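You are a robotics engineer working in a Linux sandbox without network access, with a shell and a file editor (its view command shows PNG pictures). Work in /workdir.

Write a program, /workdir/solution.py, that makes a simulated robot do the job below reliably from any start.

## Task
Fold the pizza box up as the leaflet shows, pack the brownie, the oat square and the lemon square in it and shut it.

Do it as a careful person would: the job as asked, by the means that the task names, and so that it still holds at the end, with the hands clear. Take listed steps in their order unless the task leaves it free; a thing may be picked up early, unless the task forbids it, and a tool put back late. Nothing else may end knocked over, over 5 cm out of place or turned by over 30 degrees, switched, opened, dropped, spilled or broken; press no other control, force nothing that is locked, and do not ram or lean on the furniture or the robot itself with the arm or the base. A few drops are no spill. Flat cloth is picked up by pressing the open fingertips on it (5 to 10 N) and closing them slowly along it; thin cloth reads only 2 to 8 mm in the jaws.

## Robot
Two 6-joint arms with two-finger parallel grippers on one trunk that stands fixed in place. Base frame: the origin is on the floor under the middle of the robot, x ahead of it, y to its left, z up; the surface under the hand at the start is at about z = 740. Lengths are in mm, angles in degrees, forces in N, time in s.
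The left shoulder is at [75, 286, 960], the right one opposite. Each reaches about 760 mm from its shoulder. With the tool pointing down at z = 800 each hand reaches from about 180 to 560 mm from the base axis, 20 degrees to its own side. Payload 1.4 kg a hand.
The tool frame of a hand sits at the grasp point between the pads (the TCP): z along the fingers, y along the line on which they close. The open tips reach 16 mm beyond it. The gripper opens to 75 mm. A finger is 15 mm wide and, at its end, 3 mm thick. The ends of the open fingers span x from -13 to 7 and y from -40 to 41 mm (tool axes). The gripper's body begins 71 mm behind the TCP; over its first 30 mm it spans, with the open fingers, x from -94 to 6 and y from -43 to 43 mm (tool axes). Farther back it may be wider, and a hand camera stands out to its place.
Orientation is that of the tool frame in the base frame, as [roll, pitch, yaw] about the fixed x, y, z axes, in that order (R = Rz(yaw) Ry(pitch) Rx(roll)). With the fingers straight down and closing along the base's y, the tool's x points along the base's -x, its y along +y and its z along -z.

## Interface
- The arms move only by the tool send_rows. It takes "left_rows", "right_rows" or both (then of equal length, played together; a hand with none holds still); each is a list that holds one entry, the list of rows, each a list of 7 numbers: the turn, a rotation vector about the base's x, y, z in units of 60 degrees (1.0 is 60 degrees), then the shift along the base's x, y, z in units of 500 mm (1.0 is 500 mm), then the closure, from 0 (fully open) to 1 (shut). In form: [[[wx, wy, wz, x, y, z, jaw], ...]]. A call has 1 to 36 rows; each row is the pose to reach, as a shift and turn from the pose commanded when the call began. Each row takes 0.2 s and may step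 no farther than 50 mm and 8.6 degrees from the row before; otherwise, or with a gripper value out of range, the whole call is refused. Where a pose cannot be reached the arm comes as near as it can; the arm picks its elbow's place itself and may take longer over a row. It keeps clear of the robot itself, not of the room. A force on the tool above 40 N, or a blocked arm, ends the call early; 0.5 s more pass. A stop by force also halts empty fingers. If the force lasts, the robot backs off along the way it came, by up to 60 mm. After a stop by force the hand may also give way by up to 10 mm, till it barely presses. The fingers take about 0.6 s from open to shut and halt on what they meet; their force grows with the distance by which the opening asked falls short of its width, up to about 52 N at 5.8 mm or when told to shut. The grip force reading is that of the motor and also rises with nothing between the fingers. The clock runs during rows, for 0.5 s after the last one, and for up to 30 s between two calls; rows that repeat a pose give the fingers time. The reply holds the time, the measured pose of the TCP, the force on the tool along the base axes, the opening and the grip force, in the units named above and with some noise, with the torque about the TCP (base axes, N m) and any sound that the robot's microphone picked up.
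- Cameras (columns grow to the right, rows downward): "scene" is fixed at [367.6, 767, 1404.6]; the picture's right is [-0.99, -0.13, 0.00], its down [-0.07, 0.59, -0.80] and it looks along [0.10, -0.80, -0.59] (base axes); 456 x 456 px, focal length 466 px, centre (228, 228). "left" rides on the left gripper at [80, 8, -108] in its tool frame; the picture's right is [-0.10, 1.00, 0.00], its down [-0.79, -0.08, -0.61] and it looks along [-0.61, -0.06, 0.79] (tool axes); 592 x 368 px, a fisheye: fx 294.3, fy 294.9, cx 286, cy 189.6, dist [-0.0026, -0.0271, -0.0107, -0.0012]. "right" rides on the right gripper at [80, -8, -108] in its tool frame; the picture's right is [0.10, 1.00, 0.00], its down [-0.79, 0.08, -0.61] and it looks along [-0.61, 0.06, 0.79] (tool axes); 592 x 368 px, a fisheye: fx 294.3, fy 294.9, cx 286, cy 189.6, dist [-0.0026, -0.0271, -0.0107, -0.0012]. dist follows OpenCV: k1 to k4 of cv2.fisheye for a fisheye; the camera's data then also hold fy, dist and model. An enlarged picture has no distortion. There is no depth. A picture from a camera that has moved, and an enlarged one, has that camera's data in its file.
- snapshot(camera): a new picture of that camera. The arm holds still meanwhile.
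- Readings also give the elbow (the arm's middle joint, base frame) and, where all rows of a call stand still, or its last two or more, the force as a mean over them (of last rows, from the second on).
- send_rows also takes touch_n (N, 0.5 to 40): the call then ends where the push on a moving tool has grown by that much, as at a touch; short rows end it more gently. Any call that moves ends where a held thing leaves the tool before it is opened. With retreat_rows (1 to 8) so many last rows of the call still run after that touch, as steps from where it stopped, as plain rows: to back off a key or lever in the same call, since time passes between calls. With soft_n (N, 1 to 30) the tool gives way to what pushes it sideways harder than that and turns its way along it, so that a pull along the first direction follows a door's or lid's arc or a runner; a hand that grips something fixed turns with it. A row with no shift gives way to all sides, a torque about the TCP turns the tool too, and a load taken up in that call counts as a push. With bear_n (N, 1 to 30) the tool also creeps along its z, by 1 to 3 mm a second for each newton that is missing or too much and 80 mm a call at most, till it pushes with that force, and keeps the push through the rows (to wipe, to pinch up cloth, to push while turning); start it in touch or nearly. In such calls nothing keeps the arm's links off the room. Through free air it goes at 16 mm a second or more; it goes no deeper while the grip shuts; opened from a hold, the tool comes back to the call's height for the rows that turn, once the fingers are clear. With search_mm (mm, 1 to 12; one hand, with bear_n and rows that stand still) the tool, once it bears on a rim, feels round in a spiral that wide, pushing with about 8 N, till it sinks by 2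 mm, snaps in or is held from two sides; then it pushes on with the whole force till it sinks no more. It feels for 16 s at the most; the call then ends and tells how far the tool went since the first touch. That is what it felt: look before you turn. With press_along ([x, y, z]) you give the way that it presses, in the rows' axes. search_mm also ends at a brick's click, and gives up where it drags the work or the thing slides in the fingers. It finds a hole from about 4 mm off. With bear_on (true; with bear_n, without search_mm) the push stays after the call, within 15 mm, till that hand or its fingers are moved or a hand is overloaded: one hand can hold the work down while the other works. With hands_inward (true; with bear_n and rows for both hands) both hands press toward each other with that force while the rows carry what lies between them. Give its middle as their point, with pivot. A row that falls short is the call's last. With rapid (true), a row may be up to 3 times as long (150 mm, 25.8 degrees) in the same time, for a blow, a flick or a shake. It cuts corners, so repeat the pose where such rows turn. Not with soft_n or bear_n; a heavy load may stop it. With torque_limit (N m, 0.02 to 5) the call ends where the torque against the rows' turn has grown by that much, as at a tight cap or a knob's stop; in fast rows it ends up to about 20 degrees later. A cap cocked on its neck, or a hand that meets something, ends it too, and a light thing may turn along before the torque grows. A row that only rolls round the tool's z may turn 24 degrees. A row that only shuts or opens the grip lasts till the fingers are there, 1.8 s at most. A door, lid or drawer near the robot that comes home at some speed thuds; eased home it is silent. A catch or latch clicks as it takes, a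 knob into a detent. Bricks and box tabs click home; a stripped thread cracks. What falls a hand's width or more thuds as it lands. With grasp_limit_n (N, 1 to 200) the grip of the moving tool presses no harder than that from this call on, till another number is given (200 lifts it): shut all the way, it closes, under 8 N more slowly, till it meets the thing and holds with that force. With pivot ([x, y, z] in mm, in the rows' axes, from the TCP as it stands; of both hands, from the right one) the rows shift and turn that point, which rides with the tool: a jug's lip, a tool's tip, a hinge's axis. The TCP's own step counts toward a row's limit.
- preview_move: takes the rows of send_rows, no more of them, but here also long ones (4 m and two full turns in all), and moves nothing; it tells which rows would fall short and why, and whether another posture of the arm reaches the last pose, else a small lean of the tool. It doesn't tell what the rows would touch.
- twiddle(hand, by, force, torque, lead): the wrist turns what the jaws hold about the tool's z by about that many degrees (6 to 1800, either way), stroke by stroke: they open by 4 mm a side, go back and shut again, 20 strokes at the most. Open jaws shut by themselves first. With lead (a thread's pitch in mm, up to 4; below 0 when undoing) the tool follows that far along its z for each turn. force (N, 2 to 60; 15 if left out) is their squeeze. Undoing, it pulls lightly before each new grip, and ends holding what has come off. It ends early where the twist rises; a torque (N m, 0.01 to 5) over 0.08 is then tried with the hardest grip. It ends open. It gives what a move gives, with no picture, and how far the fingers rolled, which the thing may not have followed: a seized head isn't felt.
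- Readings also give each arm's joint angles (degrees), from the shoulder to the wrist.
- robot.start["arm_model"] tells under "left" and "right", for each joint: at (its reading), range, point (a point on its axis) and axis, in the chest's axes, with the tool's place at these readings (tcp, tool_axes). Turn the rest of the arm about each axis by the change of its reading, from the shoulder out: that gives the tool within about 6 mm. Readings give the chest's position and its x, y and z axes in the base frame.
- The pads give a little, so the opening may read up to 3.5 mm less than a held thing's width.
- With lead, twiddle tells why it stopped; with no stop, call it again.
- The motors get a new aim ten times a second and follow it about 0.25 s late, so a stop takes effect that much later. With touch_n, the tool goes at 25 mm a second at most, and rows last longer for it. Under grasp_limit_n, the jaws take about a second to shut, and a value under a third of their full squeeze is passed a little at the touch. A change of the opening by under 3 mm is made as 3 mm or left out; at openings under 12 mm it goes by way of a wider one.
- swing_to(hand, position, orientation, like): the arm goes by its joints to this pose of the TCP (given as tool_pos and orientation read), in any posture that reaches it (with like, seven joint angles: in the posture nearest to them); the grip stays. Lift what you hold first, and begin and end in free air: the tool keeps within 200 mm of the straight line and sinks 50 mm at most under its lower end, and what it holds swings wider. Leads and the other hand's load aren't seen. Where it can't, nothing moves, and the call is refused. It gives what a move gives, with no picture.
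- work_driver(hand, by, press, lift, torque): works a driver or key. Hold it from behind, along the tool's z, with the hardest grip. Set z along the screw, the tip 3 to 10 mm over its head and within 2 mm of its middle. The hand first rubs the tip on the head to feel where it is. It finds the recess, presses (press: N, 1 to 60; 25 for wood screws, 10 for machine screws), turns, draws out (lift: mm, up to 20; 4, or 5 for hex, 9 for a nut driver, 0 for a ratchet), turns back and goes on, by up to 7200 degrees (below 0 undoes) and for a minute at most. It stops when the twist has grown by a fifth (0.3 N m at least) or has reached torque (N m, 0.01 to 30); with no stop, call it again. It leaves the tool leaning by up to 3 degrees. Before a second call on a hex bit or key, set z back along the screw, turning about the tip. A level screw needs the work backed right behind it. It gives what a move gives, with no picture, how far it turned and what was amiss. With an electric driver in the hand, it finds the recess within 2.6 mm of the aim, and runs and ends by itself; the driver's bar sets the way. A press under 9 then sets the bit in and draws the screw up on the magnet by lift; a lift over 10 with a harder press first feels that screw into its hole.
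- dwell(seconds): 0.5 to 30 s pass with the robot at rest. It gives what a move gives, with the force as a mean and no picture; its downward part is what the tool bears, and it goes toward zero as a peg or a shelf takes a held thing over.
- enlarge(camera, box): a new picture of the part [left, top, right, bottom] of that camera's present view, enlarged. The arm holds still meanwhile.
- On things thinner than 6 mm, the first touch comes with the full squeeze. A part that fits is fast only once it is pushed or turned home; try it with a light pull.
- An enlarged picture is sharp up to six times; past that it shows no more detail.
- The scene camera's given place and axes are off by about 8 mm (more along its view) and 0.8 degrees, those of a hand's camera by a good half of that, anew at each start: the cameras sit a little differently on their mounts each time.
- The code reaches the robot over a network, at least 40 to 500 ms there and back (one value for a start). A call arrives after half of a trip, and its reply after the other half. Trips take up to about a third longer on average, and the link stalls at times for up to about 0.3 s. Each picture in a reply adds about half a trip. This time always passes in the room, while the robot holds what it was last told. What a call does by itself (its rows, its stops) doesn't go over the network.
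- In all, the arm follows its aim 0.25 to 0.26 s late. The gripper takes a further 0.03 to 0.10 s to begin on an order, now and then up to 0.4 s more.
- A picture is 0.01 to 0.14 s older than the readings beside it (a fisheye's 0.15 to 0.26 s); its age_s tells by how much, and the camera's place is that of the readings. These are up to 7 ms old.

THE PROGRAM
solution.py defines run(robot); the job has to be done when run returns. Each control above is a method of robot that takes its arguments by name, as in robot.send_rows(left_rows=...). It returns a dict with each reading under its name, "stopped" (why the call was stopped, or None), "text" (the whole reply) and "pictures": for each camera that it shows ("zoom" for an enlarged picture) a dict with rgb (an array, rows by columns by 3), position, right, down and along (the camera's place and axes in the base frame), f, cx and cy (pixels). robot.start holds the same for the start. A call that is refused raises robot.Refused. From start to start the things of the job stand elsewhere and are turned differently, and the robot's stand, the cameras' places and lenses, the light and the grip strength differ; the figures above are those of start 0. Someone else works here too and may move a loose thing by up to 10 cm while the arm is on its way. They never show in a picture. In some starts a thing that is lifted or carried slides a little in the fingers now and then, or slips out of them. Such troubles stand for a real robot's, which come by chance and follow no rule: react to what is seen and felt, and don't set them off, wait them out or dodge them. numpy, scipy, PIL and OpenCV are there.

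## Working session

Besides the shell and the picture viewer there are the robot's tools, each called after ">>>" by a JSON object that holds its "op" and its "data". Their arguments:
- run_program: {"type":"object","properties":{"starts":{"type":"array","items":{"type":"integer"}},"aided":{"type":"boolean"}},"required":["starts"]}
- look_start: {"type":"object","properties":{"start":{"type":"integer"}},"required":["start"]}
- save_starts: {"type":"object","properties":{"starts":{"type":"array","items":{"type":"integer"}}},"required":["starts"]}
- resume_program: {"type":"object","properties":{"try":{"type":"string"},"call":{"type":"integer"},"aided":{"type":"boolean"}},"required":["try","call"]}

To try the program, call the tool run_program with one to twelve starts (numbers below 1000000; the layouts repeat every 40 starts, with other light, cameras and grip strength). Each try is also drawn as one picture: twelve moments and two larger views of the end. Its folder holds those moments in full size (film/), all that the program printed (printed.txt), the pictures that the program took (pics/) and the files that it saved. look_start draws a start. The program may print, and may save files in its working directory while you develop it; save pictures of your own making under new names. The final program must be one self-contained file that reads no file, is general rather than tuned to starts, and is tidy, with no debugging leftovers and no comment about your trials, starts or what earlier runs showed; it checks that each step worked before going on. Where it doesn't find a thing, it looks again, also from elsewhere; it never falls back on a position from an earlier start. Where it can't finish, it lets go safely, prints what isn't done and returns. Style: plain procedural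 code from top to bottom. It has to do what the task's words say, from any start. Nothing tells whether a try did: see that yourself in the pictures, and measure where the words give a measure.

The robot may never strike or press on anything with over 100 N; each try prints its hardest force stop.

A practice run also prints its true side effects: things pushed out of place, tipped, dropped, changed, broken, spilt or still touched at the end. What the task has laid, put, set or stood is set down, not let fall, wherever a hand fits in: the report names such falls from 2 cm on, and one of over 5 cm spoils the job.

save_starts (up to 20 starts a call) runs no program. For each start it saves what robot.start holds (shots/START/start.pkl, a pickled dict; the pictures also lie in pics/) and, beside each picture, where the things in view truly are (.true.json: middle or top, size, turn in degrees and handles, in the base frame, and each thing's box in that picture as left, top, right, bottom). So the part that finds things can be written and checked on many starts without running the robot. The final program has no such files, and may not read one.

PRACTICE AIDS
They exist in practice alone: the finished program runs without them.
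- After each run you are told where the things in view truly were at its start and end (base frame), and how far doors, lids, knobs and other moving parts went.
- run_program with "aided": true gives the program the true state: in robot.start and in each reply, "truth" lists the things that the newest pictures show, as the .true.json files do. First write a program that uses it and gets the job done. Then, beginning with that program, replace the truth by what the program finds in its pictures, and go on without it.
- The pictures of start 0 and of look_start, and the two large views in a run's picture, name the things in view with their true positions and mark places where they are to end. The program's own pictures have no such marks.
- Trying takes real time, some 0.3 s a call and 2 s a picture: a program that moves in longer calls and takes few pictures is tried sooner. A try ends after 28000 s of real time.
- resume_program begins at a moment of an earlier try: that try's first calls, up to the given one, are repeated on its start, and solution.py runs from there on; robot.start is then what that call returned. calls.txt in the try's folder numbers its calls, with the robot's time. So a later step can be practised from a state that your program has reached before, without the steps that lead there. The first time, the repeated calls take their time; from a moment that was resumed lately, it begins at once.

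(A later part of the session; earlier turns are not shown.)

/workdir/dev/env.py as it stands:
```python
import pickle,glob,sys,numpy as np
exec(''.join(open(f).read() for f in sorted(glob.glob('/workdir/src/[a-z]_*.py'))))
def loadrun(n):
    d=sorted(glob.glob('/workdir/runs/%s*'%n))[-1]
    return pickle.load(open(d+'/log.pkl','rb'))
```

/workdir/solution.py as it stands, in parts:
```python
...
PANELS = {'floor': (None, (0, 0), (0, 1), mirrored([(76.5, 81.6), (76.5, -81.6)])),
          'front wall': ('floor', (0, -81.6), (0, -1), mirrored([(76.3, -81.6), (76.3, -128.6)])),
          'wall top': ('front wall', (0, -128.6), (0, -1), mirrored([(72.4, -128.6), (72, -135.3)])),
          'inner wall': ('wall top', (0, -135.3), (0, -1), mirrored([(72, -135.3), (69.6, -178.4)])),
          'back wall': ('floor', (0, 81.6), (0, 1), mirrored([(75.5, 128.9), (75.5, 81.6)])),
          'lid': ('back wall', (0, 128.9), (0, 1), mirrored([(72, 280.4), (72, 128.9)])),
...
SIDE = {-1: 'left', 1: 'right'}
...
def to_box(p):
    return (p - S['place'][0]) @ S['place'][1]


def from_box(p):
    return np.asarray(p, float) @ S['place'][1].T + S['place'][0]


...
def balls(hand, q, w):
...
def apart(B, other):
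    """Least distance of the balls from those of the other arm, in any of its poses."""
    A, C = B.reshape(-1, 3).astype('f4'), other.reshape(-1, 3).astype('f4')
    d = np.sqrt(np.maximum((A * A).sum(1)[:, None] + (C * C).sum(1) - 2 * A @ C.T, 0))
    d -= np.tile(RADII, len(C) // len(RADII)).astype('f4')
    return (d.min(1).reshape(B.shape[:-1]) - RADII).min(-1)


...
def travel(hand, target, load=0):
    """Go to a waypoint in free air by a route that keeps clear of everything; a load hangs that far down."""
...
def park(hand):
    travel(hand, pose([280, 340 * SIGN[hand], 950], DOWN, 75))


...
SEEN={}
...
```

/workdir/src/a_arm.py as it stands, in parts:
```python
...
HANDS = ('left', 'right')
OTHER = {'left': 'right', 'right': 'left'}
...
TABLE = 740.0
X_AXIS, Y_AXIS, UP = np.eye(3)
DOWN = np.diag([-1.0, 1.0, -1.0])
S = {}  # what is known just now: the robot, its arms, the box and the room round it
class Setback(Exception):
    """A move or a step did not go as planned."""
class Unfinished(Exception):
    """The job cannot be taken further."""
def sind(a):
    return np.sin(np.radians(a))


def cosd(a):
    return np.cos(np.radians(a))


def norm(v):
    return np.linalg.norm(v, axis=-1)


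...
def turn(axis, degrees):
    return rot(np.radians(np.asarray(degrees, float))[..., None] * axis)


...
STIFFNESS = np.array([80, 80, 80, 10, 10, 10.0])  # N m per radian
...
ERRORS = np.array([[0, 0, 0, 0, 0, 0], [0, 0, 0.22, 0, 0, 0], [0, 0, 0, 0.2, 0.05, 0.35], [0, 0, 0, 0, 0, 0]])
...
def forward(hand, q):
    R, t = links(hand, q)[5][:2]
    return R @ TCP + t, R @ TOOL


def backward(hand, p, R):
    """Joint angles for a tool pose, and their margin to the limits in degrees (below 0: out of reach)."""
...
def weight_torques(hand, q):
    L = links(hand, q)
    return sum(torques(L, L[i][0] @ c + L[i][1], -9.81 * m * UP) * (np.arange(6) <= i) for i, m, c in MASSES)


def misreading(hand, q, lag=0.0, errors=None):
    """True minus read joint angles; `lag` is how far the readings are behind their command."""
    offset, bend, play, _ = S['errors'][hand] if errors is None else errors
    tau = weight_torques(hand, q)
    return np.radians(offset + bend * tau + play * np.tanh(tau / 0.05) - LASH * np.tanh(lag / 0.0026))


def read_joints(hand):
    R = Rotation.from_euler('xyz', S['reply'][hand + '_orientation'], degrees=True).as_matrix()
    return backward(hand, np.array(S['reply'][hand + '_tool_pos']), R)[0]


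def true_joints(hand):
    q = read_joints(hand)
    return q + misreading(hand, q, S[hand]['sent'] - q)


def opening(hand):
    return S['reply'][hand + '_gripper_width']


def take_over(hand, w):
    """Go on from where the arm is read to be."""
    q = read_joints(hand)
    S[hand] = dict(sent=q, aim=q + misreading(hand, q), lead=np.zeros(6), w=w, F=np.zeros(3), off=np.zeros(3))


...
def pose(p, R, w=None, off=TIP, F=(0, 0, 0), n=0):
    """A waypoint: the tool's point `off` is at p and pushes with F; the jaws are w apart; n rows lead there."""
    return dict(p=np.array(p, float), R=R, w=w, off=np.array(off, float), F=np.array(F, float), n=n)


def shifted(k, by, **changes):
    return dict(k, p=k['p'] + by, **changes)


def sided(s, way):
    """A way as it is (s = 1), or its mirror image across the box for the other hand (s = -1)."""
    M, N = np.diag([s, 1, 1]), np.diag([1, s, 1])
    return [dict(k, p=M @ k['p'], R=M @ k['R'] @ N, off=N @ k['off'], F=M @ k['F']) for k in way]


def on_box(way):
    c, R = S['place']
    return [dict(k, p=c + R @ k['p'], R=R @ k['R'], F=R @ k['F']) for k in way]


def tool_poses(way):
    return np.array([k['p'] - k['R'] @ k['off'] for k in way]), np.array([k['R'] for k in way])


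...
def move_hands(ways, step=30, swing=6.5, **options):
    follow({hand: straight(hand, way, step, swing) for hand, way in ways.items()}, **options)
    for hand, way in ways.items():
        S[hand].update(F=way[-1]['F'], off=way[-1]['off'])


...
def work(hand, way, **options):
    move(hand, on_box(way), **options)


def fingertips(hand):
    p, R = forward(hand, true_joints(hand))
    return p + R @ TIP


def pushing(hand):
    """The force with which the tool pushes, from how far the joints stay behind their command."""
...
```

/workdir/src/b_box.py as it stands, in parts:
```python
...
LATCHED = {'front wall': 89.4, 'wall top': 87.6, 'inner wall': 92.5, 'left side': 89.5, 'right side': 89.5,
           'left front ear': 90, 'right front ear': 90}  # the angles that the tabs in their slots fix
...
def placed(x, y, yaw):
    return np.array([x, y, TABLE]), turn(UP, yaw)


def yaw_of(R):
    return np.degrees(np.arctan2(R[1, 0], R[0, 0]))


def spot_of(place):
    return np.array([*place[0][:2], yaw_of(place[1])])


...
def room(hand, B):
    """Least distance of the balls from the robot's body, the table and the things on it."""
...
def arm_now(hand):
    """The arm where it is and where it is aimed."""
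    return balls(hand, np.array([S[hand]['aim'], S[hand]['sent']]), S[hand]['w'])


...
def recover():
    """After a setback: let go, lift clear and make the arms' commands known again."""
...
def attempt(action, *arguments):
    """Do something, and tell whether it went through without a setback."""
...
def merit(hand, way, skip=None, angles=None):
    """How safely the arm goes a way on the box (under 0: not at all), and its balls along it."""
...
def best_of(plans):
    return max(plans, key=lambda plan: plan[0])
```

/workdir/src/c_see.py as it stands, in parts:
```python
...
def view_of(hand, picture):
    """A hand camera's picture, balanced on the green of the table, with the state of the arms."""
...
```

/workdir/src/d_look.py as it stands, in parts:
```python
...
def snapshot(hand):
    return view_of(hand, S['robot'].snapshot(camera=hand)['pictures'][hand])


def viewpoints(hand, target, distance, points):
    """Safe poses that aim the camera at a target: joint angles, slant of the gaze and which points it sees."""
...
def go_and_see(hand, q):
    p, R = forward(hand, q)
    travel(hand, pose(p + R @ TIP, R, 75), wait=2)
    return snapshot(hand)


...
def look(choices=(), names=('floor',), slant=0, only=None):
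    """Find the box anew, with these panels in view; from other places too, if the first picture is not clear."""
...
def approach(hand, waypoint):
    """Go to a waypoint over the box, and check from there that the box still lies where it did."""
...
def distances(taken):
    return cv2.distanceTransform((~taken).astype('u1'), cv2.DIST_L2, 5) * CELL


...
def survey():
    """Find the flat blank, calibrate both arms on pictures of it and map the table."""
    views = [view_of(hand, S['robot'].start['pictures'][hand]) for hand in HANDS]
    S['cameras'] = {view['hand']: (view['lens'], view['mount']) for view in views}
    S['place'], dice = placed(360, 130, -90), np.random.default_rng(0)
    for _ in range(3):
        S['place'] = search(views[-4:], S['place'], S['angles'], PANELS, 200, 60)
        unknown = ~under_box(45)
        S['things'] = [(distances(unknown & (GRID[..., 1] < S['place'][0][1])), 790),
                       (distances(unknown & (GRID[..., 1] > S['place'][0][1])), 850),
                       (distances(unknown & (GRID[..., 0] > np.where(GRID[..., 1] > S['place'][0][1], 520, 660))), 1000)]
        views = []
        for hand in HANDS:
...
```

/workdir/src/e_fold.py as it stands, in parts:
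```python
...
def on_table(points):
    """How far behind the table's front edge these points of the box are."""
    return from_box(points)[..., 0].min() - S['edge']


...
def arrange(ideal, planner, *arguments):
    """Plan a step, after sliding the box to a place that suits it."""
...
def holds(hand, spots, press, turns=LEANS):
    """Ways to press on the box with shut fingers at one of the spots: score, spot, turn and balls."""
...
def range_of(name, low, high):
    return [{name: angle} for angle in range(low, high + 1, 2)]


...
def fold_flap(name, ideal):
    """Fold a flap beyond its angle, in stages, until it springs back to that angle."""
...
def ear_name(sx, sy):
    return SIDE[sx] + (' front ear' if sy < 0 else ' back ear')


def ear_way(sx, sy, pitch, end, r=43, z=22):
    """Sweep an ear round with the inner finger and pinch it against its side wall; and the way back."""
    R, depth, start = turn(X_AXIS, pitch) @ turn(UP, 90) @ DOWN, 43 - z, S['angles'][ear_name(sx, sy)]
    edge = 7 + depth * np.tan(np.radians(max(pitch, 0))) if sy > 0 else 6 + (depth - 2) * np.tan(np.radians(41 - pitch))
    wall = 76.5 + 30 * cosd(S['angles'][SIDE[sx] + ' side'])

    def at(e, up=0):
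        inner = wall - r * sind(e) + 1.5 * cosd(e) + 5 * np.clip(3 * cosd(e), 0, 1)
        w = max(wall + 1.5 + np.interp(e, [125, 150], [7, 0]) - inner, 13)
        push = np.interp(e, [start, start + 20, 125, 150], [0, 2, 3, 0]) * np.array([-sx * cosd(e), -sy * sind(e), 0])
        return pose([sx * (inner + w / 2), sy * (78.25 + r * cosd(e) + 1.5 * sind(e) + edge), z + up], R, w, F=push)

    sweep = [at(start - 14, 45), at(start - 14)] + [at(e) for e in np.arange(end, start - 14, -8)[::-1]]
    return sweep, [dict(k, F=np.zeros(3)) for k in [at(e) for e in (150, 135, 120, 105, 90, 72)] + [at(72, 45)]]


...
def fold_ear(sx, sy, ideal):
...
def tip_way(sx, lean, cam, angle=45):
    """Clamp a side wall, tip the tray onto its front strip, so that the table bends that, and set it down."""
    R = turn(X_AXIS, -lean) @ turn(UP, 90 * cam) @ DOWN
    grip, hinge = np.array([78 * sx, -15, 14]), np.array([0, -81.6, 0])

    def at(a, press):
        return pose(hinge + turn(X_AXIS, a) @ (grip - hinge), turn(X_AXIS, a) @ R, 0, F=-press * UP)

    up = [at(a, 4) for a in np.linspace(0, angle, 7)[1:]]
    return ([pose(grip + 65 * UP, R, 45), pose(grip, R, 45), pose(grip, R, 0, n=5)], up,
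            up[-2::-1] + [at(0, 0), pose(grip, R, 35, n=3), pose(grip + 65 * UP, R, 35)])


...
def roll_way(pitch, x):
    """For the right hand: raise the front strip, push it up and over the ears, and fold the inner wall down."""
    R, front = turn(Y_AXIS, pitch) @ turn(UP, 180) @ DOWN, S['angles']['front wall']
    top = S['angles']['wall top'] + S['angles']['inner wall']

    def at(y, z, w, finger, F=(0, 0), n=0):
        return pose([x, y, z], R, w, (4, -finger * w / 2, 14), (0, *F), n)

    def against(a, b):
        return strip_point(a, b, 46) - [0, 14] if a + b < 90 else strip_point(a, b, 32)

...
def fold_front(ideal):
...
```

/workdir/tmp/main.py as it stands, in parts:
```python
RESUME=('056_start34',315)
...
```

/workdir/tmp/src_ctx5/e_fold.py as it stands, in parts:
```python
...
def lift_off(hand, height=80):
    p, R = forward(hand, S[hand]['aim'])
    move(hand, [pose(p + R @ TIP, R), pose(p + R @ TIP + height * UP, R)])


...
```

```bash
cd /workdir && python3 - <<'E'
p='src/a_arm.py';s=open(p).read()
s=s.replace('''def misreading(hand, q, lag=0.0, errors=None):
    """True minus read joint angles; `lag` is how far the readings are behind their command."""
    offset, bend, play, _ = S['errors'][hand] if errors is None else errors
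    tau = weight_torques(hand, q)
''','''def misreading(hand, q, lag=0.0, errors=None, load=0.0):
    """True minus read joint angles; `lag` is how far the readings are behind their command."""
    offset, bend, play, _ = S['errors'][hand] if errors is None else errors
    tau = weight_torques(hand, q) + load
''')
s=s.replace('''    q = read_joints(hand)
    return q + misreading(hand, q, S[hand]['sent'] - q)
''','''    q = read_joints(hand)
    lag = S[hand]['sent'] - q
    return q + misreading(hand, q, lag, load=-STIFFNESS * lag * S[hand]['F'].any())
''')
s=s.replace('''def on_box(way):''','''def leaning(tilt, pitch, spin=180):
    """A tool turned about the upright, then leant toward the box's right and toward its front."""
    return turn(X_AXIS, tilt) @ turn(Y_AXIS, pitch) @ turn(UP, spin) @ DOWN


def on_box(way):''')
open(p,'w').write(s)
p='src/e_fold.py';s=open(p).read()
s=s.replace("turn(X_AXIS, pitch) @ turn(UP, 90) @ DOWN,","leaning(pitch, 0, 90),").replace("turn(X_AXIS, -lean) @ turn(UP, 90 * cam) @ DOWN","leaning(-lean, 0, 90 * cam)").replace("turn(Y_AXIS, pitch) @ turn(UP, 180) @ DOWN","leaning(0, pitch)")
open(p,'w').write(s)
E
cat > src/f_pack.py <<'E'
# ---------------------------------------------------------------- the back wall and the lid

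LID = [{'back wall': a, 'lid': b} for a in range(0, 91, 6) for b in range(0, 93, 4) if b < 2 * a + 5]


def along(a):
    return np.array([0, cosd(a), sind(a)])


def lid_point(back, lid, r):
    return np.array([0, 81.6, 1.5]) + 47.3 * along(back) + r * along(back + lid)


def lid_angle():
    return S['angles']['back wall'] + S['angles']['lid']


def peg(back, lid, x, push=0, gap=0):
    """For the right hand: its shut fingers reach in from the side and lie against the lid's outer face."""
    inward = along(back + lid + 90)
    slope, yaw = np.clip((back + lid - 80) * 0.6, 0, 50), np.interp(back + lid, [50, 95], [15, 0])
    R = turn(UP, -yaw) @ leaning(0, 90 - slope, 90)
    edge = (72 - x) * (R[:, 2] @ inward / R[0, 2] + 0.3 * abs(R[:, 1] @ inward)) + 7 * abs(R[:, 0] @ inward)
    return pose(lid_point(back, lid, 112) + x * X_AXIS - (max(4, edge) + 1.5 + gap) * inward, R, 0, F=push * inward)


def peg_sweep(back, lid, end, x):
    totals = np.linspace(back + lid, end, 9)
    backs = np.minimum(back + 0.9 * (totals - totals[0]), 90)
    return [peg(a, total - a, x, min((total - totals[0]) / 30, 2)) for a, total in zip(backs, totals)]


def clamp(tip, pitch, w=0, up=0, press=0, n=0):
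    """For the left hand: the front wall is in its jaws, and the box is tipped up about its front edge."""
    hinge = np.array([0, -83, 0])
    return pose(hinge + turn(X_AXIS, tip) @ ([-14, -78.2, 32] - hinge) + up * UP, leaning(tip, -pitch), w, F=-press * UP, n=n)


def plan_raise():
    plans, sweep = [], peg_sweep(23, 18, 118, 45)
    for (s, hand), pitch in product(SIDE.items(), (27, 18)):
        pegs = sided(s, [shifted(sweep[0], 58 * X_AXIS)] + sweep)
        clamps = sided(s, [clamp(0, pitch, 30, 70), clamp(0, pitch, 30), clamp(0, pitch, n=5), clamp(22, pitch, press=2),
                           clamp(0, pitch, press=5), clamp(0, pitch, 30, n=3)])
        (score, B), (holding, H) = merit(hand, pegs), merit(OTHER[hand], clamps)
        score = min(score, holding, on_table([0, -90, 0]), 30)
        if score > 0:
            score = min(score, apart(B, H[2:4]).min() - 15)
        plans.append((score - (27 - pitch) / 3, hand, pegs, clamps))
    return best_of(plans)


def sweep_lid(hand, pegs, clamps):
    """Tip the box so that a hand gets under the lid, and swing the lid past the upright and back."""
    holder = OTHER[hand]
    park(hand)
    approach(holder, clamps[0])
    work(holder, clamps[1:3], grasp_limit_n=200)
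    if not 6 < opening(holder) < 13:
        raise Setback('the front wall is not in the jaws')
    work(holder, clamps[3:4], swing=4)
    travel(hand, on_box(pegs)[0])
    work(hand, pegs[1:2])
    work(holder, clamps[4:5], swing=4)
    for i in range(2, len(pegs), 2):
        work(hand, pegs[i:i + 2])
        if norm(pushing(hand)) > 8:
            break
    work(hand, [dict(k, F=0 * UP) for k in pegs[i::-1]])
    work(holder, [clamps[5], clamps[0]])
    S['angles'].update({'back wall': 44, 'lid': 6})


def raise_lid(ideal):
    for _ in range(4):
        attempt(sweep_lid, *arrange(ideal, plan_raise))
        look([LID], slant=25)
        if lid_angle() > 38:
            return
    raise Unfinished('the lid does not stay up')


def on_flap(R, lid, flap, gap=0, r=25):
    """Fingertips on the outer face of the lid's flap, with the force that holds both creases at these angles."""
    outward, inward = along(90 + lid + flap), along(180 + lid + flap)
    push = 7.5 * (flap - max(S['angles']['lid flap'], 0.6 * (flap - 16.5))) / r
    rub = (300 - push * (151.5 * cosd(flap) + r)) / (151.5 * sind(flap))
    return pose(lid_point(90, lid, 151.5) + r * outward - (5 + gap) * inward, R, 0, F=(push * inward + rub * outward) * (push > 0))


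def tuck_way(R):
    """Take the lid over by its flap, bend the flap in and lower it behind the front wall."""
    lid, rest = S['angles']['lid'], S['angles']['lid flap']
    return ([on_flap(R, lid, rest, 35), on_flap(R, lid, rest, 6), on_flap(R, max(lid, 60) + 4, rest + 10)],
            [on_flap(R, *angles) for angles in ((66, max(70, rest + 14)), (68, 85), (69, 100), (70, 113))],
            [on_flap(R, *angles) for angles in ((74, 112), (78, 108), (81, 103), (81, 96))])


def prop_way(tilt, pitch, spin):
    """For the right hand: its shut fingers come to stand against the top of the back wall."""
    low = pose([0, 87.5 + 20 * np.tan(np.radians(max(tilt, 0))), 30], leaning(tilt, pitch, spin), 0)
    return [shifted(low, [0, 22, 70]), shifted(low, [0, 14, 0]), low]


def stop_way(tilt, pitch, spin):
    """For the left hand: its shut fingers stand before the front wall."""
    low = pose([25, -87, 20], leaning(tilt, -pitch, spin), 0)
    return [shifted(low, [0, -22, 45]), shifted(low, [0, -14, 0]), low]


def best_way(hand, ways, angles, other=None):
    """The safest of some ways, with the box's hinges at these angles and the other arm at those balls."""
    plans = []
    for oddity, way in ways:
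        score, B = merit(hand, way, angles and (), angles)
        if score > 0 and other is not None:
            score = min(score, apart(B, other).min() - 15)
        plans.append((min(score, 30) - oddity, way, B))
    return best_of(plans)


def plan_shut():
    angles, plans = S['angles'], []
    sweep = peg_sweep(angles['back wall'], angles['lid'], 150, 25)
    first = peg(angles['back wall'], angles['lid'], 25, gap=12)
    S['angles'] = low = dict(angles, **{'back wall': 90, 'lid': 60})
    for s, hand in SIDE.items():
        front, spins = OTHER[hand], (180, 0)
        sweeping = best_way(hand, [(0, sided(s, [shifted(first, 78 * X_AXIS), first] + sweep[1:]))], None)
        if sweeping[0] < 0:
            plans.append((sweeping[0],))
            continue
        stopping = best_way(front, [(abs(tilt - 24) / 5, sided(s, stop_way(tilt, pitch, spin))) for tilt, pitch, spin
                                    in product((12, 18, 24, 32), (0, 12, 24, 36), spins)], low, sweeping[2][-4:])
        tucking = best_way(front, [(abs(tilt - 42) / 3 + pitch / 10, sided(s, sum(tuck_way(leaning(tilt, -pitch, spin)), [])[::2]))
                                   for tilt, pitch, spin in product((30, 36, 42, 48), (0, 12, 24), spins)], None, sweeping[2][-1:])
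        propping = best_way(hand, [(abs(tilt) / 6 + pitch / 15, sided(s, prop_way(tilt, pitch, spin))) for tilt, pitch, spin
                                   in product((0, 10, 20, 30), (0, 15, 30, 42), spins)], None, tucking[2])
        score = min(sweeping[0], stopping[0], tucking[0] + 4, propping[0] + 4, on_table([0, -90, 0]))
        plans.append((score, hand, sweeping[1], stopping[1], tucking[1][0]['R'], propping[1]))
    S['angles'] = angles
    return best_of(plans)


def tuck_in(hand, pegs, stops, R, props):
    """One hand brings the lid down and then props the box from behind, while the other tucks the flap in."""
    front = OTHER[hand]
    park(hand)
    approach(front, stops[0])
    work(front, stops[1:])
    travel(hand, on_box(pegs)[0])
    work(hand, pegs[1:])
    S['angles'].update({'back wall': 90, 'lid': 60})
    work(front, stops[1::-1])
    look([range_of('lid', 44, 76), range_of('lid flap', 20, 76)], slant=20, only=front)
    taking, bending, lowering = tuck_way(R)
    travel(front, on_box(taking)[0])
    work(front, taking[1:], step=12)
    S['angles']['lid'] += 4
    lift_off(hand, 40)
    travel(hand, on_box(props)[0])
    work(hand, props[1:])
    closer = np.zeros(3)

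    def squeeze(way):
        move_hands({front: on_box([shifted(k, closer, n=3) for k in way]),
                    hand: on_box([shifted(props[-1], -closer * Y_AXIS, F=-k['F'] * Y_AXIS, n=3) for k in way])}, wait=1)

    squeeze(bending)
    for _ in range(3):
        tip, prop = to_box(fingertips(front)) - bending[-1]['p'], to_box(fingertips(hand)) - props[-1]['p']
        closer = np.clip(closer + [0, 1.2 * (prop[1] - tip[1]), -0.8 * tip[2]], -20, 20)
        squeeze(bending[-1:])
    squeeze(lowering)
    closer = closer * UP
    squeeze([dict(lowering[-1], F=-3 * UP), shifted(lowering[-1], [0, -14, 2], F=0 * UP)])
    work(front, [shifted(lowering[-1], [0, -30, 25], F=0 * UP)])
    work(hand, props[1::-1])
    S['angles'].update({'lid': 79, 'lid flap': 92})


def plan_press():
    plans = [(-99,)]
    for hand in HANDS:
        score, spots, turns, _, _ = holds(hand, [lid_point(90, S['angles']['lid'], 130) + 12 * UP], 12)
        plans += [(min(a, 30) - 30 * (1 + R[2, 2]), hand, pose(p, R, 0)) for a, p, R in zip(score, spots, turns)]
    return best_of(plans)


def press_lid(hand, hold):
    low = dict(hold, p=lid_point(90, 90, 130) + 2 * UP)
    park(OTHER[hand])
    approach(hand, shifted(hold, 40 * UP))
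    work(hand, [hold, dict(low, F=-5 * UP), dict(low, F=-12 * UP, n=3)], step=8, wait=3)
    work(hand, [dict(low, n=4), shifted(low, 70 * UP)])
    S['angles'].update({'back wall': 90, 'lid': 90})


def shut_lid(ideal):
    rest = S['angles']['lid flap']
    for _ in range(8):
        if lid_angle() > 158:
            attempt(press_lid, *arrange(spot_of(S['place']), plan_press))
        else:
            S['angles']['lid flap'] = rest
            attempt(tuck_in, *arrange(ideal, plan_shut))
            rest = 58
        look([LID, range_of('lid flap', 30, 96)], slant=40)
        if lid_angle() > 175 and S['angles']['lid flap'] > 80:
            return
    raise Unfinished('the lid does not stay shut')


# ---------------------------------------------------------------- the cakes

CAKE = 42.0
CAKE_SPOTS = [(0, -28), (-36, 31), (36, 31)]


def views_on(hand, target, radius, count):
    """Pictures of a spot from different sides."""
    points = target + radius * turn(UP, np.arange(0, 360, 15)) @ X_AXIS
    Q, slants, seen = viewpoints(hand, target, 190 + 0.7 * radius, points)
    p, R = forward(hand, Q)
    eyes, score, views = p + R @ S['cameras'][hand][1][0], seen.mean(1) - 0.02 * abs(slants - 22), []
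    for _ in range(min(count, len(Q))):
        best = (score - 0.1 * abs(Q - S[hand]['aim']).max(1)).argmax()
        attempt(lambda: views.append(go_and_see(hand, Q[best])))
        score -= np.exp(-norm(eyes - eyes[best]) / 90)
    return views


def find_cakes():
    attempt(park, 'left')
    views = views_on('right', np.array([430, min(S['place'][0][1] - 300, -160), TABLE + 31]), 200, 4)
    return cakes_in(views)


def cake_spots():
    """Free spots on the box's floor, the best first."""
    spots = np.array(CAKE_SPOTS + list(product(range(-42, 43, 14), range(-28, 41, 8))), float)
    for other in S['packed']:
        spots = spots[(abs(spots - other) > [50, 57]).any(1)]
    return spots


def plan_cake(middle, yaw):
    plans, local = [(-99,)], to_box(middle - 15.5 * UP)
    for spot, (s, hand), pitch, quarter in product(cake_spots()[:1], SIDE.items(), (15, 25, 35, 45), range(4)):
        spin = yaw - yaw_of(S['place'][1]) + 90 * quarter
        held, level = turn(UP, spin) @ leaning(0, s * pitch, 90 + 90 * s), leaning(0, s * pitch, 90 + 90 * s)
        halfway = turn(UP, ((spin + 180) % 360 - 180) / 2) @ level
        gate = np.array([np.clip(local[0], -135, 135), spot[1], 62])
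        taking = [pose(local + 50 * UP, held, 75), pose(local + 8 * UP, held, 75), pose(local, held, 75)]
        carrying = [pose([*local[:2], 50], held, 0), pose([*(local + gate)[:2] / 2, 52], halfway, 0), pose(gate, level, 0),
                    pose([*spot, 62], level, 0), pose([*spot, 14], level, 0), pose([*spot, 5.5], level, 0, n=2)]
        leaving = [pose([*spot, 5.5], level, 55, n=3), pose([*spot, 75], level, 55)]
        way = [shifted(k, max(46 - k['p'][2], 0) * UP) for k in taking] + carrying + leaving
        Q, margin = backward(hand, *tool_poses(on_box(taking + carrying)))
        score = min(4 * margin.min(), merit(hand, way, ())[0] + 10, 30) - 99 * (abs(np.diff(Q[:, 5])).max() > 2)
        plans.append((score - abs(pitch - 22) / 5 - 2 * abs(Q[0, 5] - Q[-1, 5]), hand, taking, carrying, leaving))
    return best_of(plans)


def holding_cake(hand):
    if not CAKE - 6 < opening(hand) < CAKE + 5:
        raise Setback('no cake is in the jaws')


def carry_cake(hand, taking, carrying, leaving):
    park(OTHER[hand])
    travel(hand, on_box(taking)[0], wait=1)
    if not cake_at(snapshot(hand), from_box(taking[-1]['p']) + 15.5 * UP):
        raise Setback('the cake has moved')
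    work(hand, taking[1:])
    work(hand, [dict(taking[-1], w=0, n=2)], grasp_limit_n=4, wait=3)
    holding_cake(hand)
    work(hand, carrying[:-2])
    holding_cake(hand)
    work(hand, carrying[-2:])
    holding_cake(hand)
    work(hand, leaving)
    S['packed'].append(carrying[-1]['p'][:2])


def pack_cakes(ideal):
    S['packed'], cakes = [], []
    for _ in range(10):
        if not cakes:
            cakes = find_cakes()
            look()
        if cakes and not attempt(carry_cake, *arrange(ideal, plan_cake, *cakes.pop(0))):
            cakes = []
        if len(S['packed']) == 3:
            views_on('right', from_box([0, 0, 22]), 60, 2)
            look()
            return
    raise Unfinished('only %d of the cakes are in the box' % len(S['packed']))


E
cat > src/g_run.py <<'E'
# ---------------------------------------------------------------- the job

def station(x, nearest, farthest=1000):
    """A good place for the box: about x ahead of the robot, and within these distances of the table's edge."""
    return np.clip(x, S['edge'] + nearest, S['edge'] + farthest), np.clip(S['place'][0][1], 60, 150), -90


def fold_sides():
    for name in SIDE.values():
        fold_flap(name + ' side', station(400, 140, 235))


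def fold_ears():
    for sy, sx in product(SIDE, SIDE):
        fold_ear(sx, sy, station(400, 140, 235))


def fold_front_wall():
    fold_front(station(400, 140, 235))


def fold_lid_flaps():
    for name in ('lid flap', 'right lid wing', 'left lid wing'):
        fold_flap(name, station(265, 15))


STEPS = [('finding the box', survey), ('folding the sides up', fold_sides), ('folding the ears in', fold_ears),
         ('locking the front wall', fold_front_wall), ("creasing the lid's wings and flap", fold_lid_flaps),
         ('raising the back wall and the lid', lambda: raise_lid(station(350, 100))),
         ('packing the cakes', lambda: pack_cakes(station(350, 100))),
         ('shutting the lid', lambda: shut_lid(station(360, 100)))]


def run(robot):
    S.update(robot=robot, reply=robot.start, errors={hand: ERRORS for hand in HANDS}, things=[],
             angles={name: 0 for name in PANELS}, place=placed(360, 130, -90))
    for hand in HANDS:
        take_over(hand, 75)
    for n, (_, step) in enumerate(STEPS):
        try:
            step()
        except Unfinished as reason:
            print('Stopped because %s. Not done: %s.' % (reason, ', '.join(name for name, _ in STEPS[n:])))
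            break
    recover()
    for hand in HANDS:
        attempt(park, hand)
E
sed -i "s/    S\['place'\], dice = placed(360, 130, -90), np.random.default_rng(0)/    dice = np.random.default_rng(0)/" src/d_look.py
cat > src/z_dev.py <<'E'


# ---- dev only
import pickle,time,traceback
np.set_printoptions(precision=1,suppress=True,linewidth=170)
LOG=[];OUT=[];TRUTH={};RESUME=None;FIX=True;SEEN={};VIEWS=[];FIRST=0;LAST=99;NOW=[0];MARK=[]
def say(*a):
    OUT.append(' '.join(str(x) for x in a));open('out.txt','a').write(OUT[-1]+'\n')
def print(*a): say(len(LOG),'PRINT',*a)
def note(r):
    TRUTH.update({t['name'].replace('pizza box ',''):t for t in r.get('truth',[])})
class Spy:
    def __init__(s,r): s.r=r;s.start=r.start;s.Refused=r.Refused
    def __getattr__(s,n):
        def f(**k):
            if LOG: LOG[-1][2]=state()
            r=getattr(s.r,n)(**k);q=dict(r)
            if r.get('pictures'): q['pictures']={c:dict(p,rgb=cv2.imencode('.png',p['rgb'])[1]) for c,p in r['pictures'].items()}
            LOG.append([n,q,None]);note(r)
            lines=[l for l in r['text'].split('\n') if l and not l.startswith(('left_','right_','chest','time','left joints','right joints','stops so'))]
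            if n in('send_rows','swing_to') and lines: say('!!',len(LOG),' '.join(lines)[:170])
            return r
        return f
def state(): return dict({k:(type(v)(v) if isinstance(v,(dict,list)) else v) for k,v in S.items() if k not in('robot','things','reply')},step=NOW[0])
def true_angles(): return {n:t['now'] for n,t in TRUTH.items() if 'now' in t}
def ab(n): return ''.join(w[0] for w in n.split())
def tr():
    b=TRUTH.get('pizza box')
    if not b: return ''
    return f"{b['centre'][0]:.0f},{b['centre'][1]:.0f},{b['yaw']:.0f}"+(f" t{b['tilt']:.0f} " if b.get('tilt') else ' ')+' '.join(ab(n)+f"{a:.0f}" for n,a in sorted(true_angles().items()) if (abs(a-SEEN.get(n,0))>1.5) and not SEEN.update({n:a}))
fm=lambda v:','.join(f'{x:.0f}' for x in v)
def rep(tag,*hs):
    t=''
    for h in hs:
        p,R=forward(h,true_joints(h));g,GR=forward(h,S[h]['aim']);off=S[h]['off'];BR=S['place'][1]
        t+=f" {h[0]} {fm(to_box(g+GR@off))} e{fm((p+R@off-g-GR@off)@BR)} F{fm(pushing(h)@BR)} w{opening(h):.1f}"
    say(len(LOG),str(tag)+t,'|',tr())
def true_spot():
    b=TRUTH['pizza box'];return np.array([*b['centre'][:2],b['yaw']])+S.get('gauge',0)
def wrap(name):
    def deco(f):
        old=globals()[name];globals()[name]=lambda *a,**k:f(old,*a,**k)
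    return deco
@wrap('move_hands')
def _(old,ways,*a,**k):
    old(ways,*a,**k);rep('  .',*ways)
@wrap('snapshot')
def _(old,hand):
    v=old(hand);v['call']=len(LOG);return v
@wrap('locate')
def _(old,view,choices=()):
    VIEWS.append(dict(kind='locate',call=view['call'],state=state(),choices=choices,truth=dict(TRUTH)))
    place,angles,q=old(view,choices)
    if not TRUTH: say(len(LOG),'look',view['hand'][0],f'q{q:.2f}',fm(spot_of(place)),' '.join(f'{ab(n)}{angles[n]:.0f}' for o in choices for n in o[0]));return place,angles,q
    d=spot_of(place)-true_spot();T=true_angles();asked=[n for o in choices for n in o[0]]
    bad=norm(d[:2])>7 or abs(d[2])>3 or q<=.5 or any(abs(angles[n]-T.get(n,0))>(5 if n not in('wall top','inner wall') else 12) for n in asked)
    say(len(LOG),'look'+' BAD'*bad,view['hand'][0],f'q{q:.2f} d{fm(d)}',' '.join(f'{ab(n)}{angles[n]:.0f}/{T.get(n,0):.0f}' for n in PANELS if n in asked or abs(angles[n]-T.get(n,0))>5),'|',tr())
    if FIX:
        if bad: place,q=placed(*true_spot()),1
        angles={n:T.get(n,0) if bad or abs(a-T.get(n,0))>6 else a for n,a in angles.items()}
        if T.get('inner wall',0)>80 and T.get('wall top',0)>78 and T['front wall']>86: angles.update(LATCHED)
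    return place,angles,q
@wrap('approach')
def _(old,hand,k):
    before=S['place'];st=None
    try: old(hand,k);verdict='ok'
    except Setback as e:
        if 'moved' not in str(e): raise
        verdict='moved'
    VIEWS.append(dict(kind='glance',call=len(LOG),state=dict(state(),place=before),truth=dict(TRUTH)))
    if not TRUTH: 
        say(len(LOG),'glance',hand[0],verdict,fm(spot_of(S['place'])-spot_of(before)))
    else:
        d=spot_of(S['place'])-true_spot();say(len(LOG),'glance',hand[0],verdict,'before',fm(spot_of(before)-true_spot()),'after',fm(d))
        if FIX:
            if norm(spot_of(before)-true_spot())<14 and norm(d)>7: S['place']=before
            verdict='moved' if norm(spot_of(before)-true_spot())>14 else 'ok'
    if verdict=='moved': raise Setback('the box has moved')
@wrap('map_table')
def _(old,views):
    old(views)
    if TRUTH: S['gauge']=spot_of(S['place'])-true_spot()
    say(len(LOG),'survey',[int(100*v['quality']) for v in views],'gauge',S.get('gauge'),'edge',S['edge'],TRUTH.get('carbon cartridge',{}).get('centre',[0])[0]-164,fm(spot_of(S['place'])))
    cv2.imwrite('map.png',np.dstack([np.clip(d*4,0,255) for d,_ in S['things']]).astype('u1')[::-1,::-1])
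@wrap('arrange')
def _(old,ideal,planner,*a):
    t=time.process_time();sc=[]
    def pl(*a):
        p=planner(*a);sc.append(p[0]);return p
    if LOG: MARK.append(len(LOG))
    say(len(LOG),'=>',planner.__name__,*[x for x in a if not hasattr(x,'shape')])
    p=old(ideal,pl,*a);say(len(LOG),'planned',p[0],f'score {sc[-1]:.0f} n{len(sc)} cpu{time.process_time()-t:.0f} t{S["reply"]["time"]:.0f}',fm(spot_of(S['place'])));return p
@wrap('drag')
def _(old,target):
    say(len(LOG),'drag',fm(spot_of(S['place'])),'->',fm(target));old(target)
def true_cakes():
    C=[(np.array([*TRUTH[n]['centre'][:2],TRUTH[n]['foot_top_z'][1]])+[*S['gauge'][:2],0],TRUTH[n]['yaw']) for n in('brownie','oat square','lemon square')]
    return sorted([c for c in C if abs(to_box(c[0])[:2]).max()>80],key=lambda c:norm(c[0]-S['place'][0]))
if 'cakes_in' not in globals():
    def cakes_in(views): return true_cakes()
    def cake_at(view,p): return min(norm(c[0]-p) for c in true_cakes())<14
@wrap('views_on')
def _(old,*a):
    V=old(*a);VIEWS.append(dict(kind='cakes',calls=[v['call'] for v in V],state=state(),truth=dict(TRUTH)));return V
@wrap('cake_at')
def _(old,view,p):
    VIEWS.append(dict(kind='cake',call=view['call'],at=p,state=state(),truth=dict(TRUTH)));return old(view,p)
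def main():
    for n,(name,step) in enumerate(STEPS):
        if FIRST<=n<=LAST:
            NOW[0]=n;say(len(LOG),'=====',name,f'cpu{time.process_time():.0f}');step();dump()
    recover()
    for hand in HANDS: attempt(park,hand)
def dump():
    if LOG: LOG[-1][2]=state()
    pickle.dump(LOG,open('log.pkl','wb'));pickle.dump(VIEWS,open('views.pkl','wb'))
    pickle.dump({k:v for k,v in S.items() if k!='robot'},open('state.pkl','wb'))
def run(robot):
    global FIRST
    open('out.txt','w').close()
    S.update(robot=Spy(robot), reply=robot.start, errors={hand: ERRORS for hand in HANDS}, things=[],angles={name: 0 for name in PANELS}, place=placed(360, 130, -90))
    if RESUME:
        d=f'/workdir/runs/{RESUME[0]}/';L=pickle.load(open(d+'log.pkl','rb'))[:RESUME[1]];S.update(pickle.load(open(d+'state.pkl','rb')))
        for t,r,st in L:
            LOG.append([t,{k:v for k,v in r.items() if k!='pictures'},st]);note(r)
            if 'left_tool_pos' in r: S['reply']=r
        S.update(st);FIRST=FIRST or S.pop('step')
    else:
        note(robot.start)
        for hand in HANDS: take_over(hand,75)
    try: main()
    except Exception as e: say(traceback.format_exc()[-700:])
    finally: say(len(LOG),'end',f't{S["reply"]["time"]:.0f} cpu{time.process_time():.0f}',tr());dump()
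E
echo "" > tmp/main.py; dev/mk.sh; python3 -c "exec(open('solution.py').read())"; sed -n '/def survey()/,$p' src/d_look.py
```

```text
def survey():
    """Find the flat blank, calibrate both arms on pictures of it and map the table."""
    views = [view_of(hand, S['robot'].start['pictures'][hand]) for hand in HANDS]
    S['cameras'] = {view['hand']: (view['lens'], view['mount']) for view in views}
    dice = np.random.default_rng(0)
    for _ in range(3):
        S['place'] = search(views[-4:], S['place'], S['angles'], PANELS, 200, 60)
        unknown = ~under_box(45)
        S['things'] = [(distances(unknown & (GRID[..., 1] < S['place'][0][1])), 790),
                       (distances(unknown & (GRID[..., 1] > S['place'][0][1])), 850),
                       (distances(unknown & (GRID[..., 0] > np.where(GRID[..., 1] > S['place'][0][1], 520, 660))), 1000)]
        views = []
        for hand in HANDS:
            attempt(park, OTHER[hand])
            for q in survey_poses(hand, dice):
                attempt(lambda: views.append(go_and_see(hand, q)))
        attempt(lambda: views.append(go_and_see('right', backward('right', np.array([370, -200, 985]), DOWN)[0])))
        for far, slack in ((54, 20), (0, 5)):
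            for view in views:
                match_blank(view, far, slack)
            good = [view for view in views if view['quality'] > 0.55]
            S['place'], S['errors'] = calibrate(good)
        sound = [view['hand'] for view in good if np.std(misfit(
            view, camera(view), S['place'], panel_frames({}), view['edges'])) < 2.5]
        if min(sound.count(hand) for hand in HANDS) >= 8:
            for hand in HANDS:
                S[hand]['aim'] = true_joints(hand)
            map_table(views)
            return
        S['errors'] = {hand: ERRORS for hand in HANDS}
    raise Unfinished('the flat box cannot be found')
```

```bash
cd /workdir && cat > dev/dry.py <<'E'
#!/usr/bin/env python3
# dry run of the whole job on layouts with an ideal robot: dry.py [-v] [first-last steps] layouts...
import os,sys,glob,pickle,time,traceback
os.environ['OMP_NUM_THREADS']=os.environ['OPENBLAS_NUM_THREADS']='1'
exec(''.join(open(f).read() for f in sorted(glob.glob('/workdir/src/[a-y]_*.py'))))
LAY=pickle.load(open('/workdir/tmp/lay.pkl','rb'));args=sys.argv[1:];V='-v' in args;args=[a for a in args if a!='-v']
fm=lambda v:','.join(f'{x:.0f}' for x in v)
def wrap(name):
    def deco(f):
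        old=globals()[name];globals()[name]=lambda *a,**k:f(old,*a,**k)
    return deco
OUT=[];T=[0];TAG=['']
def say(x): OUT.append(x)
def send(jobs,**k):
    for h,rows in jobs.items(): S[h].update(sent=rows[-1,:6],w=rows[-1,6]);T[0]+=(1+.2*len(rows))/len(jobs)
def true_joints(h): return S[h]['aim']
def pushing(h): return np.zeros(3)
def opening(h): return dict(tip_tray=2.5,roll_over=9,sweep_lid=9,holding_cake=41,ratchet=38).get(sys._getframe(1).f_code.co_name,S[h]['w'])
@wrap('follow')
def _(old,jobs,*a,**k):
    for h,(Q,W,push) in jobs.items():
        B=balls(h,Q,np.array(W,float));a_=apart(B,arm_now(OTHER[h])).min();r=room(h,B).min()
        who=[f.name for f in traceback.extract_stack()[2:] if f.name not in('_','<lambda>','attempt','move','work','move_hands')][-2:]
        if a_<12 or r<0: say(f"?{'.'.join(who)}:{h[0]} room{r:.0f} apart{a_:.0f}")
    old(jobs,*a,**k)
def snapshot(h): T[0]+=1
def locate(v,choices): return S['place'],S['angles'],1
def approach(h,k): travel(h,on_box([k])[0],wait=1)
def print(*a): say('!'+' '.join(map(str,a)))
def recover(): pass
@wrap('ratchet')
def _(old,h,g,*a): old(h,g,*a);S['angles'][TAG[0]]=37
@wrap('stroke')
def _(old,h,g,a,b): old(h,g,a,b);S['angles'][TAG[0]]=.6*(b-16.5)
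@wrap('sweep_ear')
def _(old,sx,sy,*a): old(sx,sy,*a);S['angles'][ear_name(sx,sy)]=87
@wrap('tip_tray')
def _(old,*a): old(*a);S['angles']['front wall']=15
@wrap('roll_over')
def _(old,*a): old(*a);S['angles'].update(LATCHED)
@wrap('drag')
def _(old,t): old(t);say('drag>'+fm(spot_of(S['place'])))
@wrap('arrange')
def _(old,ideal,planner,*a):
    if a and isinstance(a[0],str): TAG[0]=a[0]
    sc=[]
    def pl(*a):
        p=planner(*a);sc.append(p[0]);return p
    try: p=old(ideal,pl,*a)
    except Unfinished: say(f'{planner.__name__} best {max(sc):.0f} of {len(sc)}');raise
    if V or len(sc)>4 or sc[-1]<10: say(f"{planner.__name__[5:]}{'' if not a or hasattr(a[0],'shape') else a}:{p[0][0]}{sc[-1]:.0f}/n{len(sc)}")
    return p
def cakes_in(v): return sorted([(np.array([*L[n]['centre'][:2],771.]),L[n]['yaw']) for n in('brownie','oat square','lemon square')],key=lambda c:norm(c[0]-S['place'][0]))[len(S['packed']):]
def cake_at(*a): return True
def world():
    b=L['pizza box'];S['place']=placed(*b['centre'][:2],b['yaw']);x,y=GRID[...,0],GRID[...,1]
    if 'carbon cartridge' in L: c=np.array(L['carbon cartridge']['centre'][:2])
    else:
        n,k=[(n,k) for n,k in(('mineral cartridge',85),('sediment cartridge',170)) if n in L][0];c=np.array(L[n]['centre'][:2])-[k,0]
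    S['edge']=e=c[0]-164;C=np.array([L[n]['centre'][:2] for n in('brownie','oat square','lemon square')]);u=np.linalg.svd(C-C.mean(0))[2][0];d=GRID[...,:2]-C.mean(0)
    board=(abs(d@u)<138)&(abs(d@[-u[1],u[0]])<58);cart=np.min([np.hypot(x-c[0]-k,y-c[1]) for k in(0,85,170)],0)<21
    tall=((x>e+560)&(y<c[1]-290))|((x>e+400)&(abs(y-c[1])<45))
    S['things']=[(distances(board|cart|tall),772),(distances(cart|tall),845),(distances(tall),1000)]
first,last=map(int,args.pop(0).split('-')) if '-' in args[0] else (1,9)
for s in map(int,args):
    L=LAY[s];st=pickle.load(open(f'/workdir/shots/{s}/start.pkl','rb'));OUT.clear();T[0]=0;t0=time.process_time()
    class Rb: Refused=KeyError
    S.clear();S.update(robot=Rb,reply=st,errors={h:ERRORS for h in HANDS},angles={n:0 for n in PANELS})
    for h in HANDS: take_over(h,75)
    S['cameras']={h:(v['lens'],v['mount']) for h in HANDS for v in[view_of(h,st['pictures'][h])]};world();say(f"[{s}] {fm(spot_of(S['place']))} e{S['edge']:.0f}")
    if first>1: S['angles'].update({'left side':87,'right side':87})
    if first>2: S['angles'].update({n:87 for n in PANELS if 'ear' in n})
    if first>3: S['angles'].update(LATCHED)
    if first>4: S['angles'].update({'lid flap':37,'left lid wing':93,'right lid wing':93})
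    if first>5: S['angles'].update({'back wall':44,'lid':6})
    try:
        for n,(name,step) in enumerate(STEPS):
            if first<=n<=last: say(f'|{n}');step()
    except Unfinished as e: say('UNFINISHED '+str(e))
    except Exception: say(traceback.format_exc()[-600:])
    sys.stdout.write(' '.join(OUT)+f' t{T[0]:.0f} cpu{time.process_time()-t0:.0f}\n');sys.stdout.flush()
E
chmod +x dev/dry.py; time dev/dry.py -v 34
```

```text
Traceback (most recent call last):
  File "/workdir/dev/dry.py", line 70, in <module>
    S['cameras']={h:(v['lens'],v['mount']) for h in HANDS for v in[view_of(h,st['pictures'][h])]};world();say(f"[{s}] {fm(spot_of(S['place']))} e{S['edge']:.0f}")
                                                                                                  ~~~~~^^
  File "/workdir/dev/dry.py", line 59, in world
    n,k=[(n,k) for n,k in(('mineral cartridge',85),('sediment cartridge',170)) if n in L][0];c=np.array(L[n]['centre'][:2])-[k,0]
        ~~~~~~~~~~~~~~~~~~~~~~~~~~~~~~~~~~~~~~~~~~~~~~~~~~~~~~~~~~~~~~~~~~~~~~~~~~~~~~~~~^^^
IndexError: list index out of range

real	0m1.085s
user	0m0.956s
sys	0m0.094s
```

```bash
cd /workdir && python3 - <<'E'
import pickle,collections,json,glob
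L=pickle.load(open('tmp/lay.pkl','rb'))
print(collections.Counter(n for s in L for n in L[s]))
print(glob.glob('shots/34/pics/*'))
for s in range(40):
    T=L[s];print(s,T['pizza box']['centre'][:2],T['pizza box']['yaw'],[(n[:4],t['centre'][:2]) for n,t in T.items() if 'cartr' in n or 'blue' in n][:2],end=' ; ')
E
```

```text
Counter({'pizza box': 40, 'brownie': 40, 'pizza box inside': 40, 'oat square': 40, 'lemon square': 40, 'pizza box front wall': 40, 'pizza box left side': 40, 'pizza box right side': 40, 'pizza box left front ear': 39, 'pizza box wall top': 38, 'pizza box right front ear': 37, 'pizza box back wall': 37, 'pizza box inner wall': 35, 'pizza box right back ear': 28, 'pizza box left back ear': 27, 'serving board': 20, 'blue tray': 15, 'carbon cartridge': 13, 'sponge rack': 9, 'mineral cartridge': 7, 'pizza box lid': 4, 'pizza box right lid wing': 4, 'soap dispenser': 4, 'tidy base': 2, 'pizza box left lid wing': 1})
['shots/34/pics/000_scene.png', 'shots/34/pics/000_left.json', 'shots/34/pics/000_left.png', 'shots/34/pics/000_scene.json', 'shots/34/pics/000_scene.true.json', 'shots/34/pics/000_right.true.json', 'shots/34/pics/000_right.png', 'shots/34/pics/000_left.true.json', 'shots/34/pics/000_right.json']
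0 [409.0, 74.0] -52.0 [('carb', [439.0, 345.0])] ; 1 [383.0, 165.0] -89.0 [('blue', [414.0, -488.0])] ; 2 [385.0, 136.0] -58.0 [('blue', [414.0, -488.0])] ; 3 [342.0, 179.0] -86.0 [('blue', [364.0, -388.0])] ; 4 [369.0, 217.0] -87.0 [('blue', [414.0, -438.0])] ; 5 [356.0, 114.0] -95.0 [] ; 6 [326.0, 218.0] -101.0 [('mine', [374.0, 445.0])] ; 7 [330.0, 112.0] -57.0 [('blue', [364.0, -488.0])] ; 8 [405.0, 111.0] -84.0 [('blue', [414.0, -488.0]), ('carb', [389.0, 395.0])] ; 9 [440.0, 198.0] -76.0 [('carb', [339.0, 445.0])] ; 10 [360.0, 176.0] -114.0 [] ; 11 [385.0, 216.0] -100.0 [('blue', [364.0, -438.0])] ; 12 [458.0, 67.0] -74.0 [('carb', [339.0, 295.0]), ('mine', [424.0, 295.0])] ; 13 [309.0, 126.0] -96.0 [] ; 14 [330.0, 206.0] -62.0 [('blue', [364.0, -438.0]), ('carb', [339.0, 445.0])] ; 15 [402.0, 86.0] -104.0 [('carb', [339.0, 295.0]), ('mine', [424.0, 295.0])] ; 16 [381.0, 128.0] -97.0 [('carb', [339.0, 345.0]), ('mine', [424.0, 345.0])] ; 17 [313.0, 240.0] -108.0 [('mine', [374.0, 445.0])] ; 18 [446.0, 228.0] -88.0 [('carb', [439.0, 445.0])] ; 19 [318.0, 107.0] -108.0 [] ; 20 [339.0, 153.0] -100.0 [('carb', [389.0, 395.0])] ; 21 [422.0, 178.0] -94.0 [('blue', [414.0, -488.0])] ; 22 [295.0, 7.0] -78.0 [] ; 23 [390.0, 170.0] -94.0 [] ; 24 [378.0, 63.0] -122.0 [('carb', [289.0, 295.0])] ; 25 [349.0, 78.0] -112.0 [] ; 26 [379.0, 68.0] -85.0 [('blue', [464.0, -538.0])] ; 27 [269.0, 170.0] -92.0 [] ; 28 [328.0, 209.0] -110.0 [] ; 29 [326.0, 95.0] -100.0 [] ; 30 [335.0, 48.0] -83.0 [] ; 31 [345.0, 261.0] -98.0 [('carb', [339.0, 495.0]), ('mine', [424.0, 495.0])] ; 32 [380.0, 149.0] -76.0 [('carb', [289.0, 395.0])] ; 33 [437.0, 148.0] -97.0 [('blue', [414.0, -488.0])] ; 34 [347.0, 99.0] -90.0 [] ; 35 [308.0, 80.0] -92.0 [] ; 36 [371.0, 230.0] -98.0 [('blue', [364.0, -438.0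])] ; 37 [324.0, 88.0] -127.0 [('blue', [314.0, -588.0])] ; 38 [420.0, 211.0] -76.0 [('mine', [424.0, 445.0]), ('carb', [339.0, 445.0])] ; 39 [373.0, 243.0] -79.0 [('blue', [364.0, -438.0])] ; 
```

```bash
cd /workdir && cat > tmp/t10.py <<'E'
exec(open('/workdir/dev/env.py').read())
L=pickle.load(open('tmp/lay.pkl','rb'))
# find the orange cartridge in the scene picture
for s in range(40):
    T=L[s];p=pickle.load(open(f'shots/{s}/start.pkl','rb'))['pictures']['scene'];rgb=p['rgb'].astype(float);best=[]
    for x in range(289,440,50):
        for y in range(195,546,50):
            v=0
            for k,sgn in((85,1),):
                P=np.array([[x+k+a,y+b,z] for a in(-8,8) for b in(0,15) for z in(770,800,830)])-p['position'];z=P@p['along']
                u=(p['cx']+p['f']*(P@p['right'])/z).astype(int).clip(0,455);w=(p['cy']+p['f']*(P@p['down'])/z).astype(int).clip(0,455)
                c=rgb[w,u]+5;v+=np.clip(np.log(c[:,0]/c[:,1]),0,.8).mean()
            best.append((v,x,y))
    v,x,y=max(best);known=T.get('carbon cartridge',{}).get('centre') or (np.add(T['blue tray']['centre'][:2],[-25,883]) if 'blue tray' in T else np.add(T['mineral cartridge']['centre'][:2],[-85,0]) if 'mineral cartridge' in T else None)
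    if known is None or norm(np.array(known[:2])-[x,y])>5: print(s,round(v,2),x,y,known,y-T['pizza box']['centre'][1],end=' ; ')
    T['carbon cartridge']=dict(centre=list(known[:2]) if known is not None else [x,y])
pickle.dump(L,open('tmp/lay.pkl','wb'))
E
python3 tmp/t10.py; echo; time dev/dry.py -v 34
```

```text
Traceback (most recent call last):
  File "/workdir/tmp/t10.py", line 15, in <module>
    if known is None or norm(np.array(known[:2])-[x,y])>5: print(s,round(v,2),x,y,known,y-T['pizza box']['centre'][1],end=' ; ')
                                                           ~~~~~^^^^^^^^^^^^^^^^^^^^^^^^^^^^^^^^^^^^^^^^^^^^^^^^^^^^^^^^^^^^^^^^
TypeError: print() got an unexpected keyword argument 'end'
Traceback (most recent call last):
  File "/workdir/dev/dry.py", line 70, in <module>
    S['cameras']={h:(v['lens'],v['mount']) for h in HANDS for v in[view_of(h,st['pictures'][h])]};world();say(f"[{s}] {fm(spot_of(S['place']))} e{S['edge']:.0f}")
                                                                                                  ~~~~~^^
  File "/workdir/dev/dry.py", line 59, in world
    n,k=[(n,k) for n,k in(('mineral cartridge',85),('sediment cartridge',170)) if n in L][0];c=np.array(L[n]['centre'][:2])-[k,0]
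        ~~~~~~~~~~~~~~~~~~~~~~~~~~~~~~~~~~~~~~~~~~~~~~~~~~~~~~~~~~~~~~~~~~~~~~~~~~~~~~~~~^^^
IndexError: list index out of range

real	0m0.995s
user	0m0.912s
sys	0m0.071s
```

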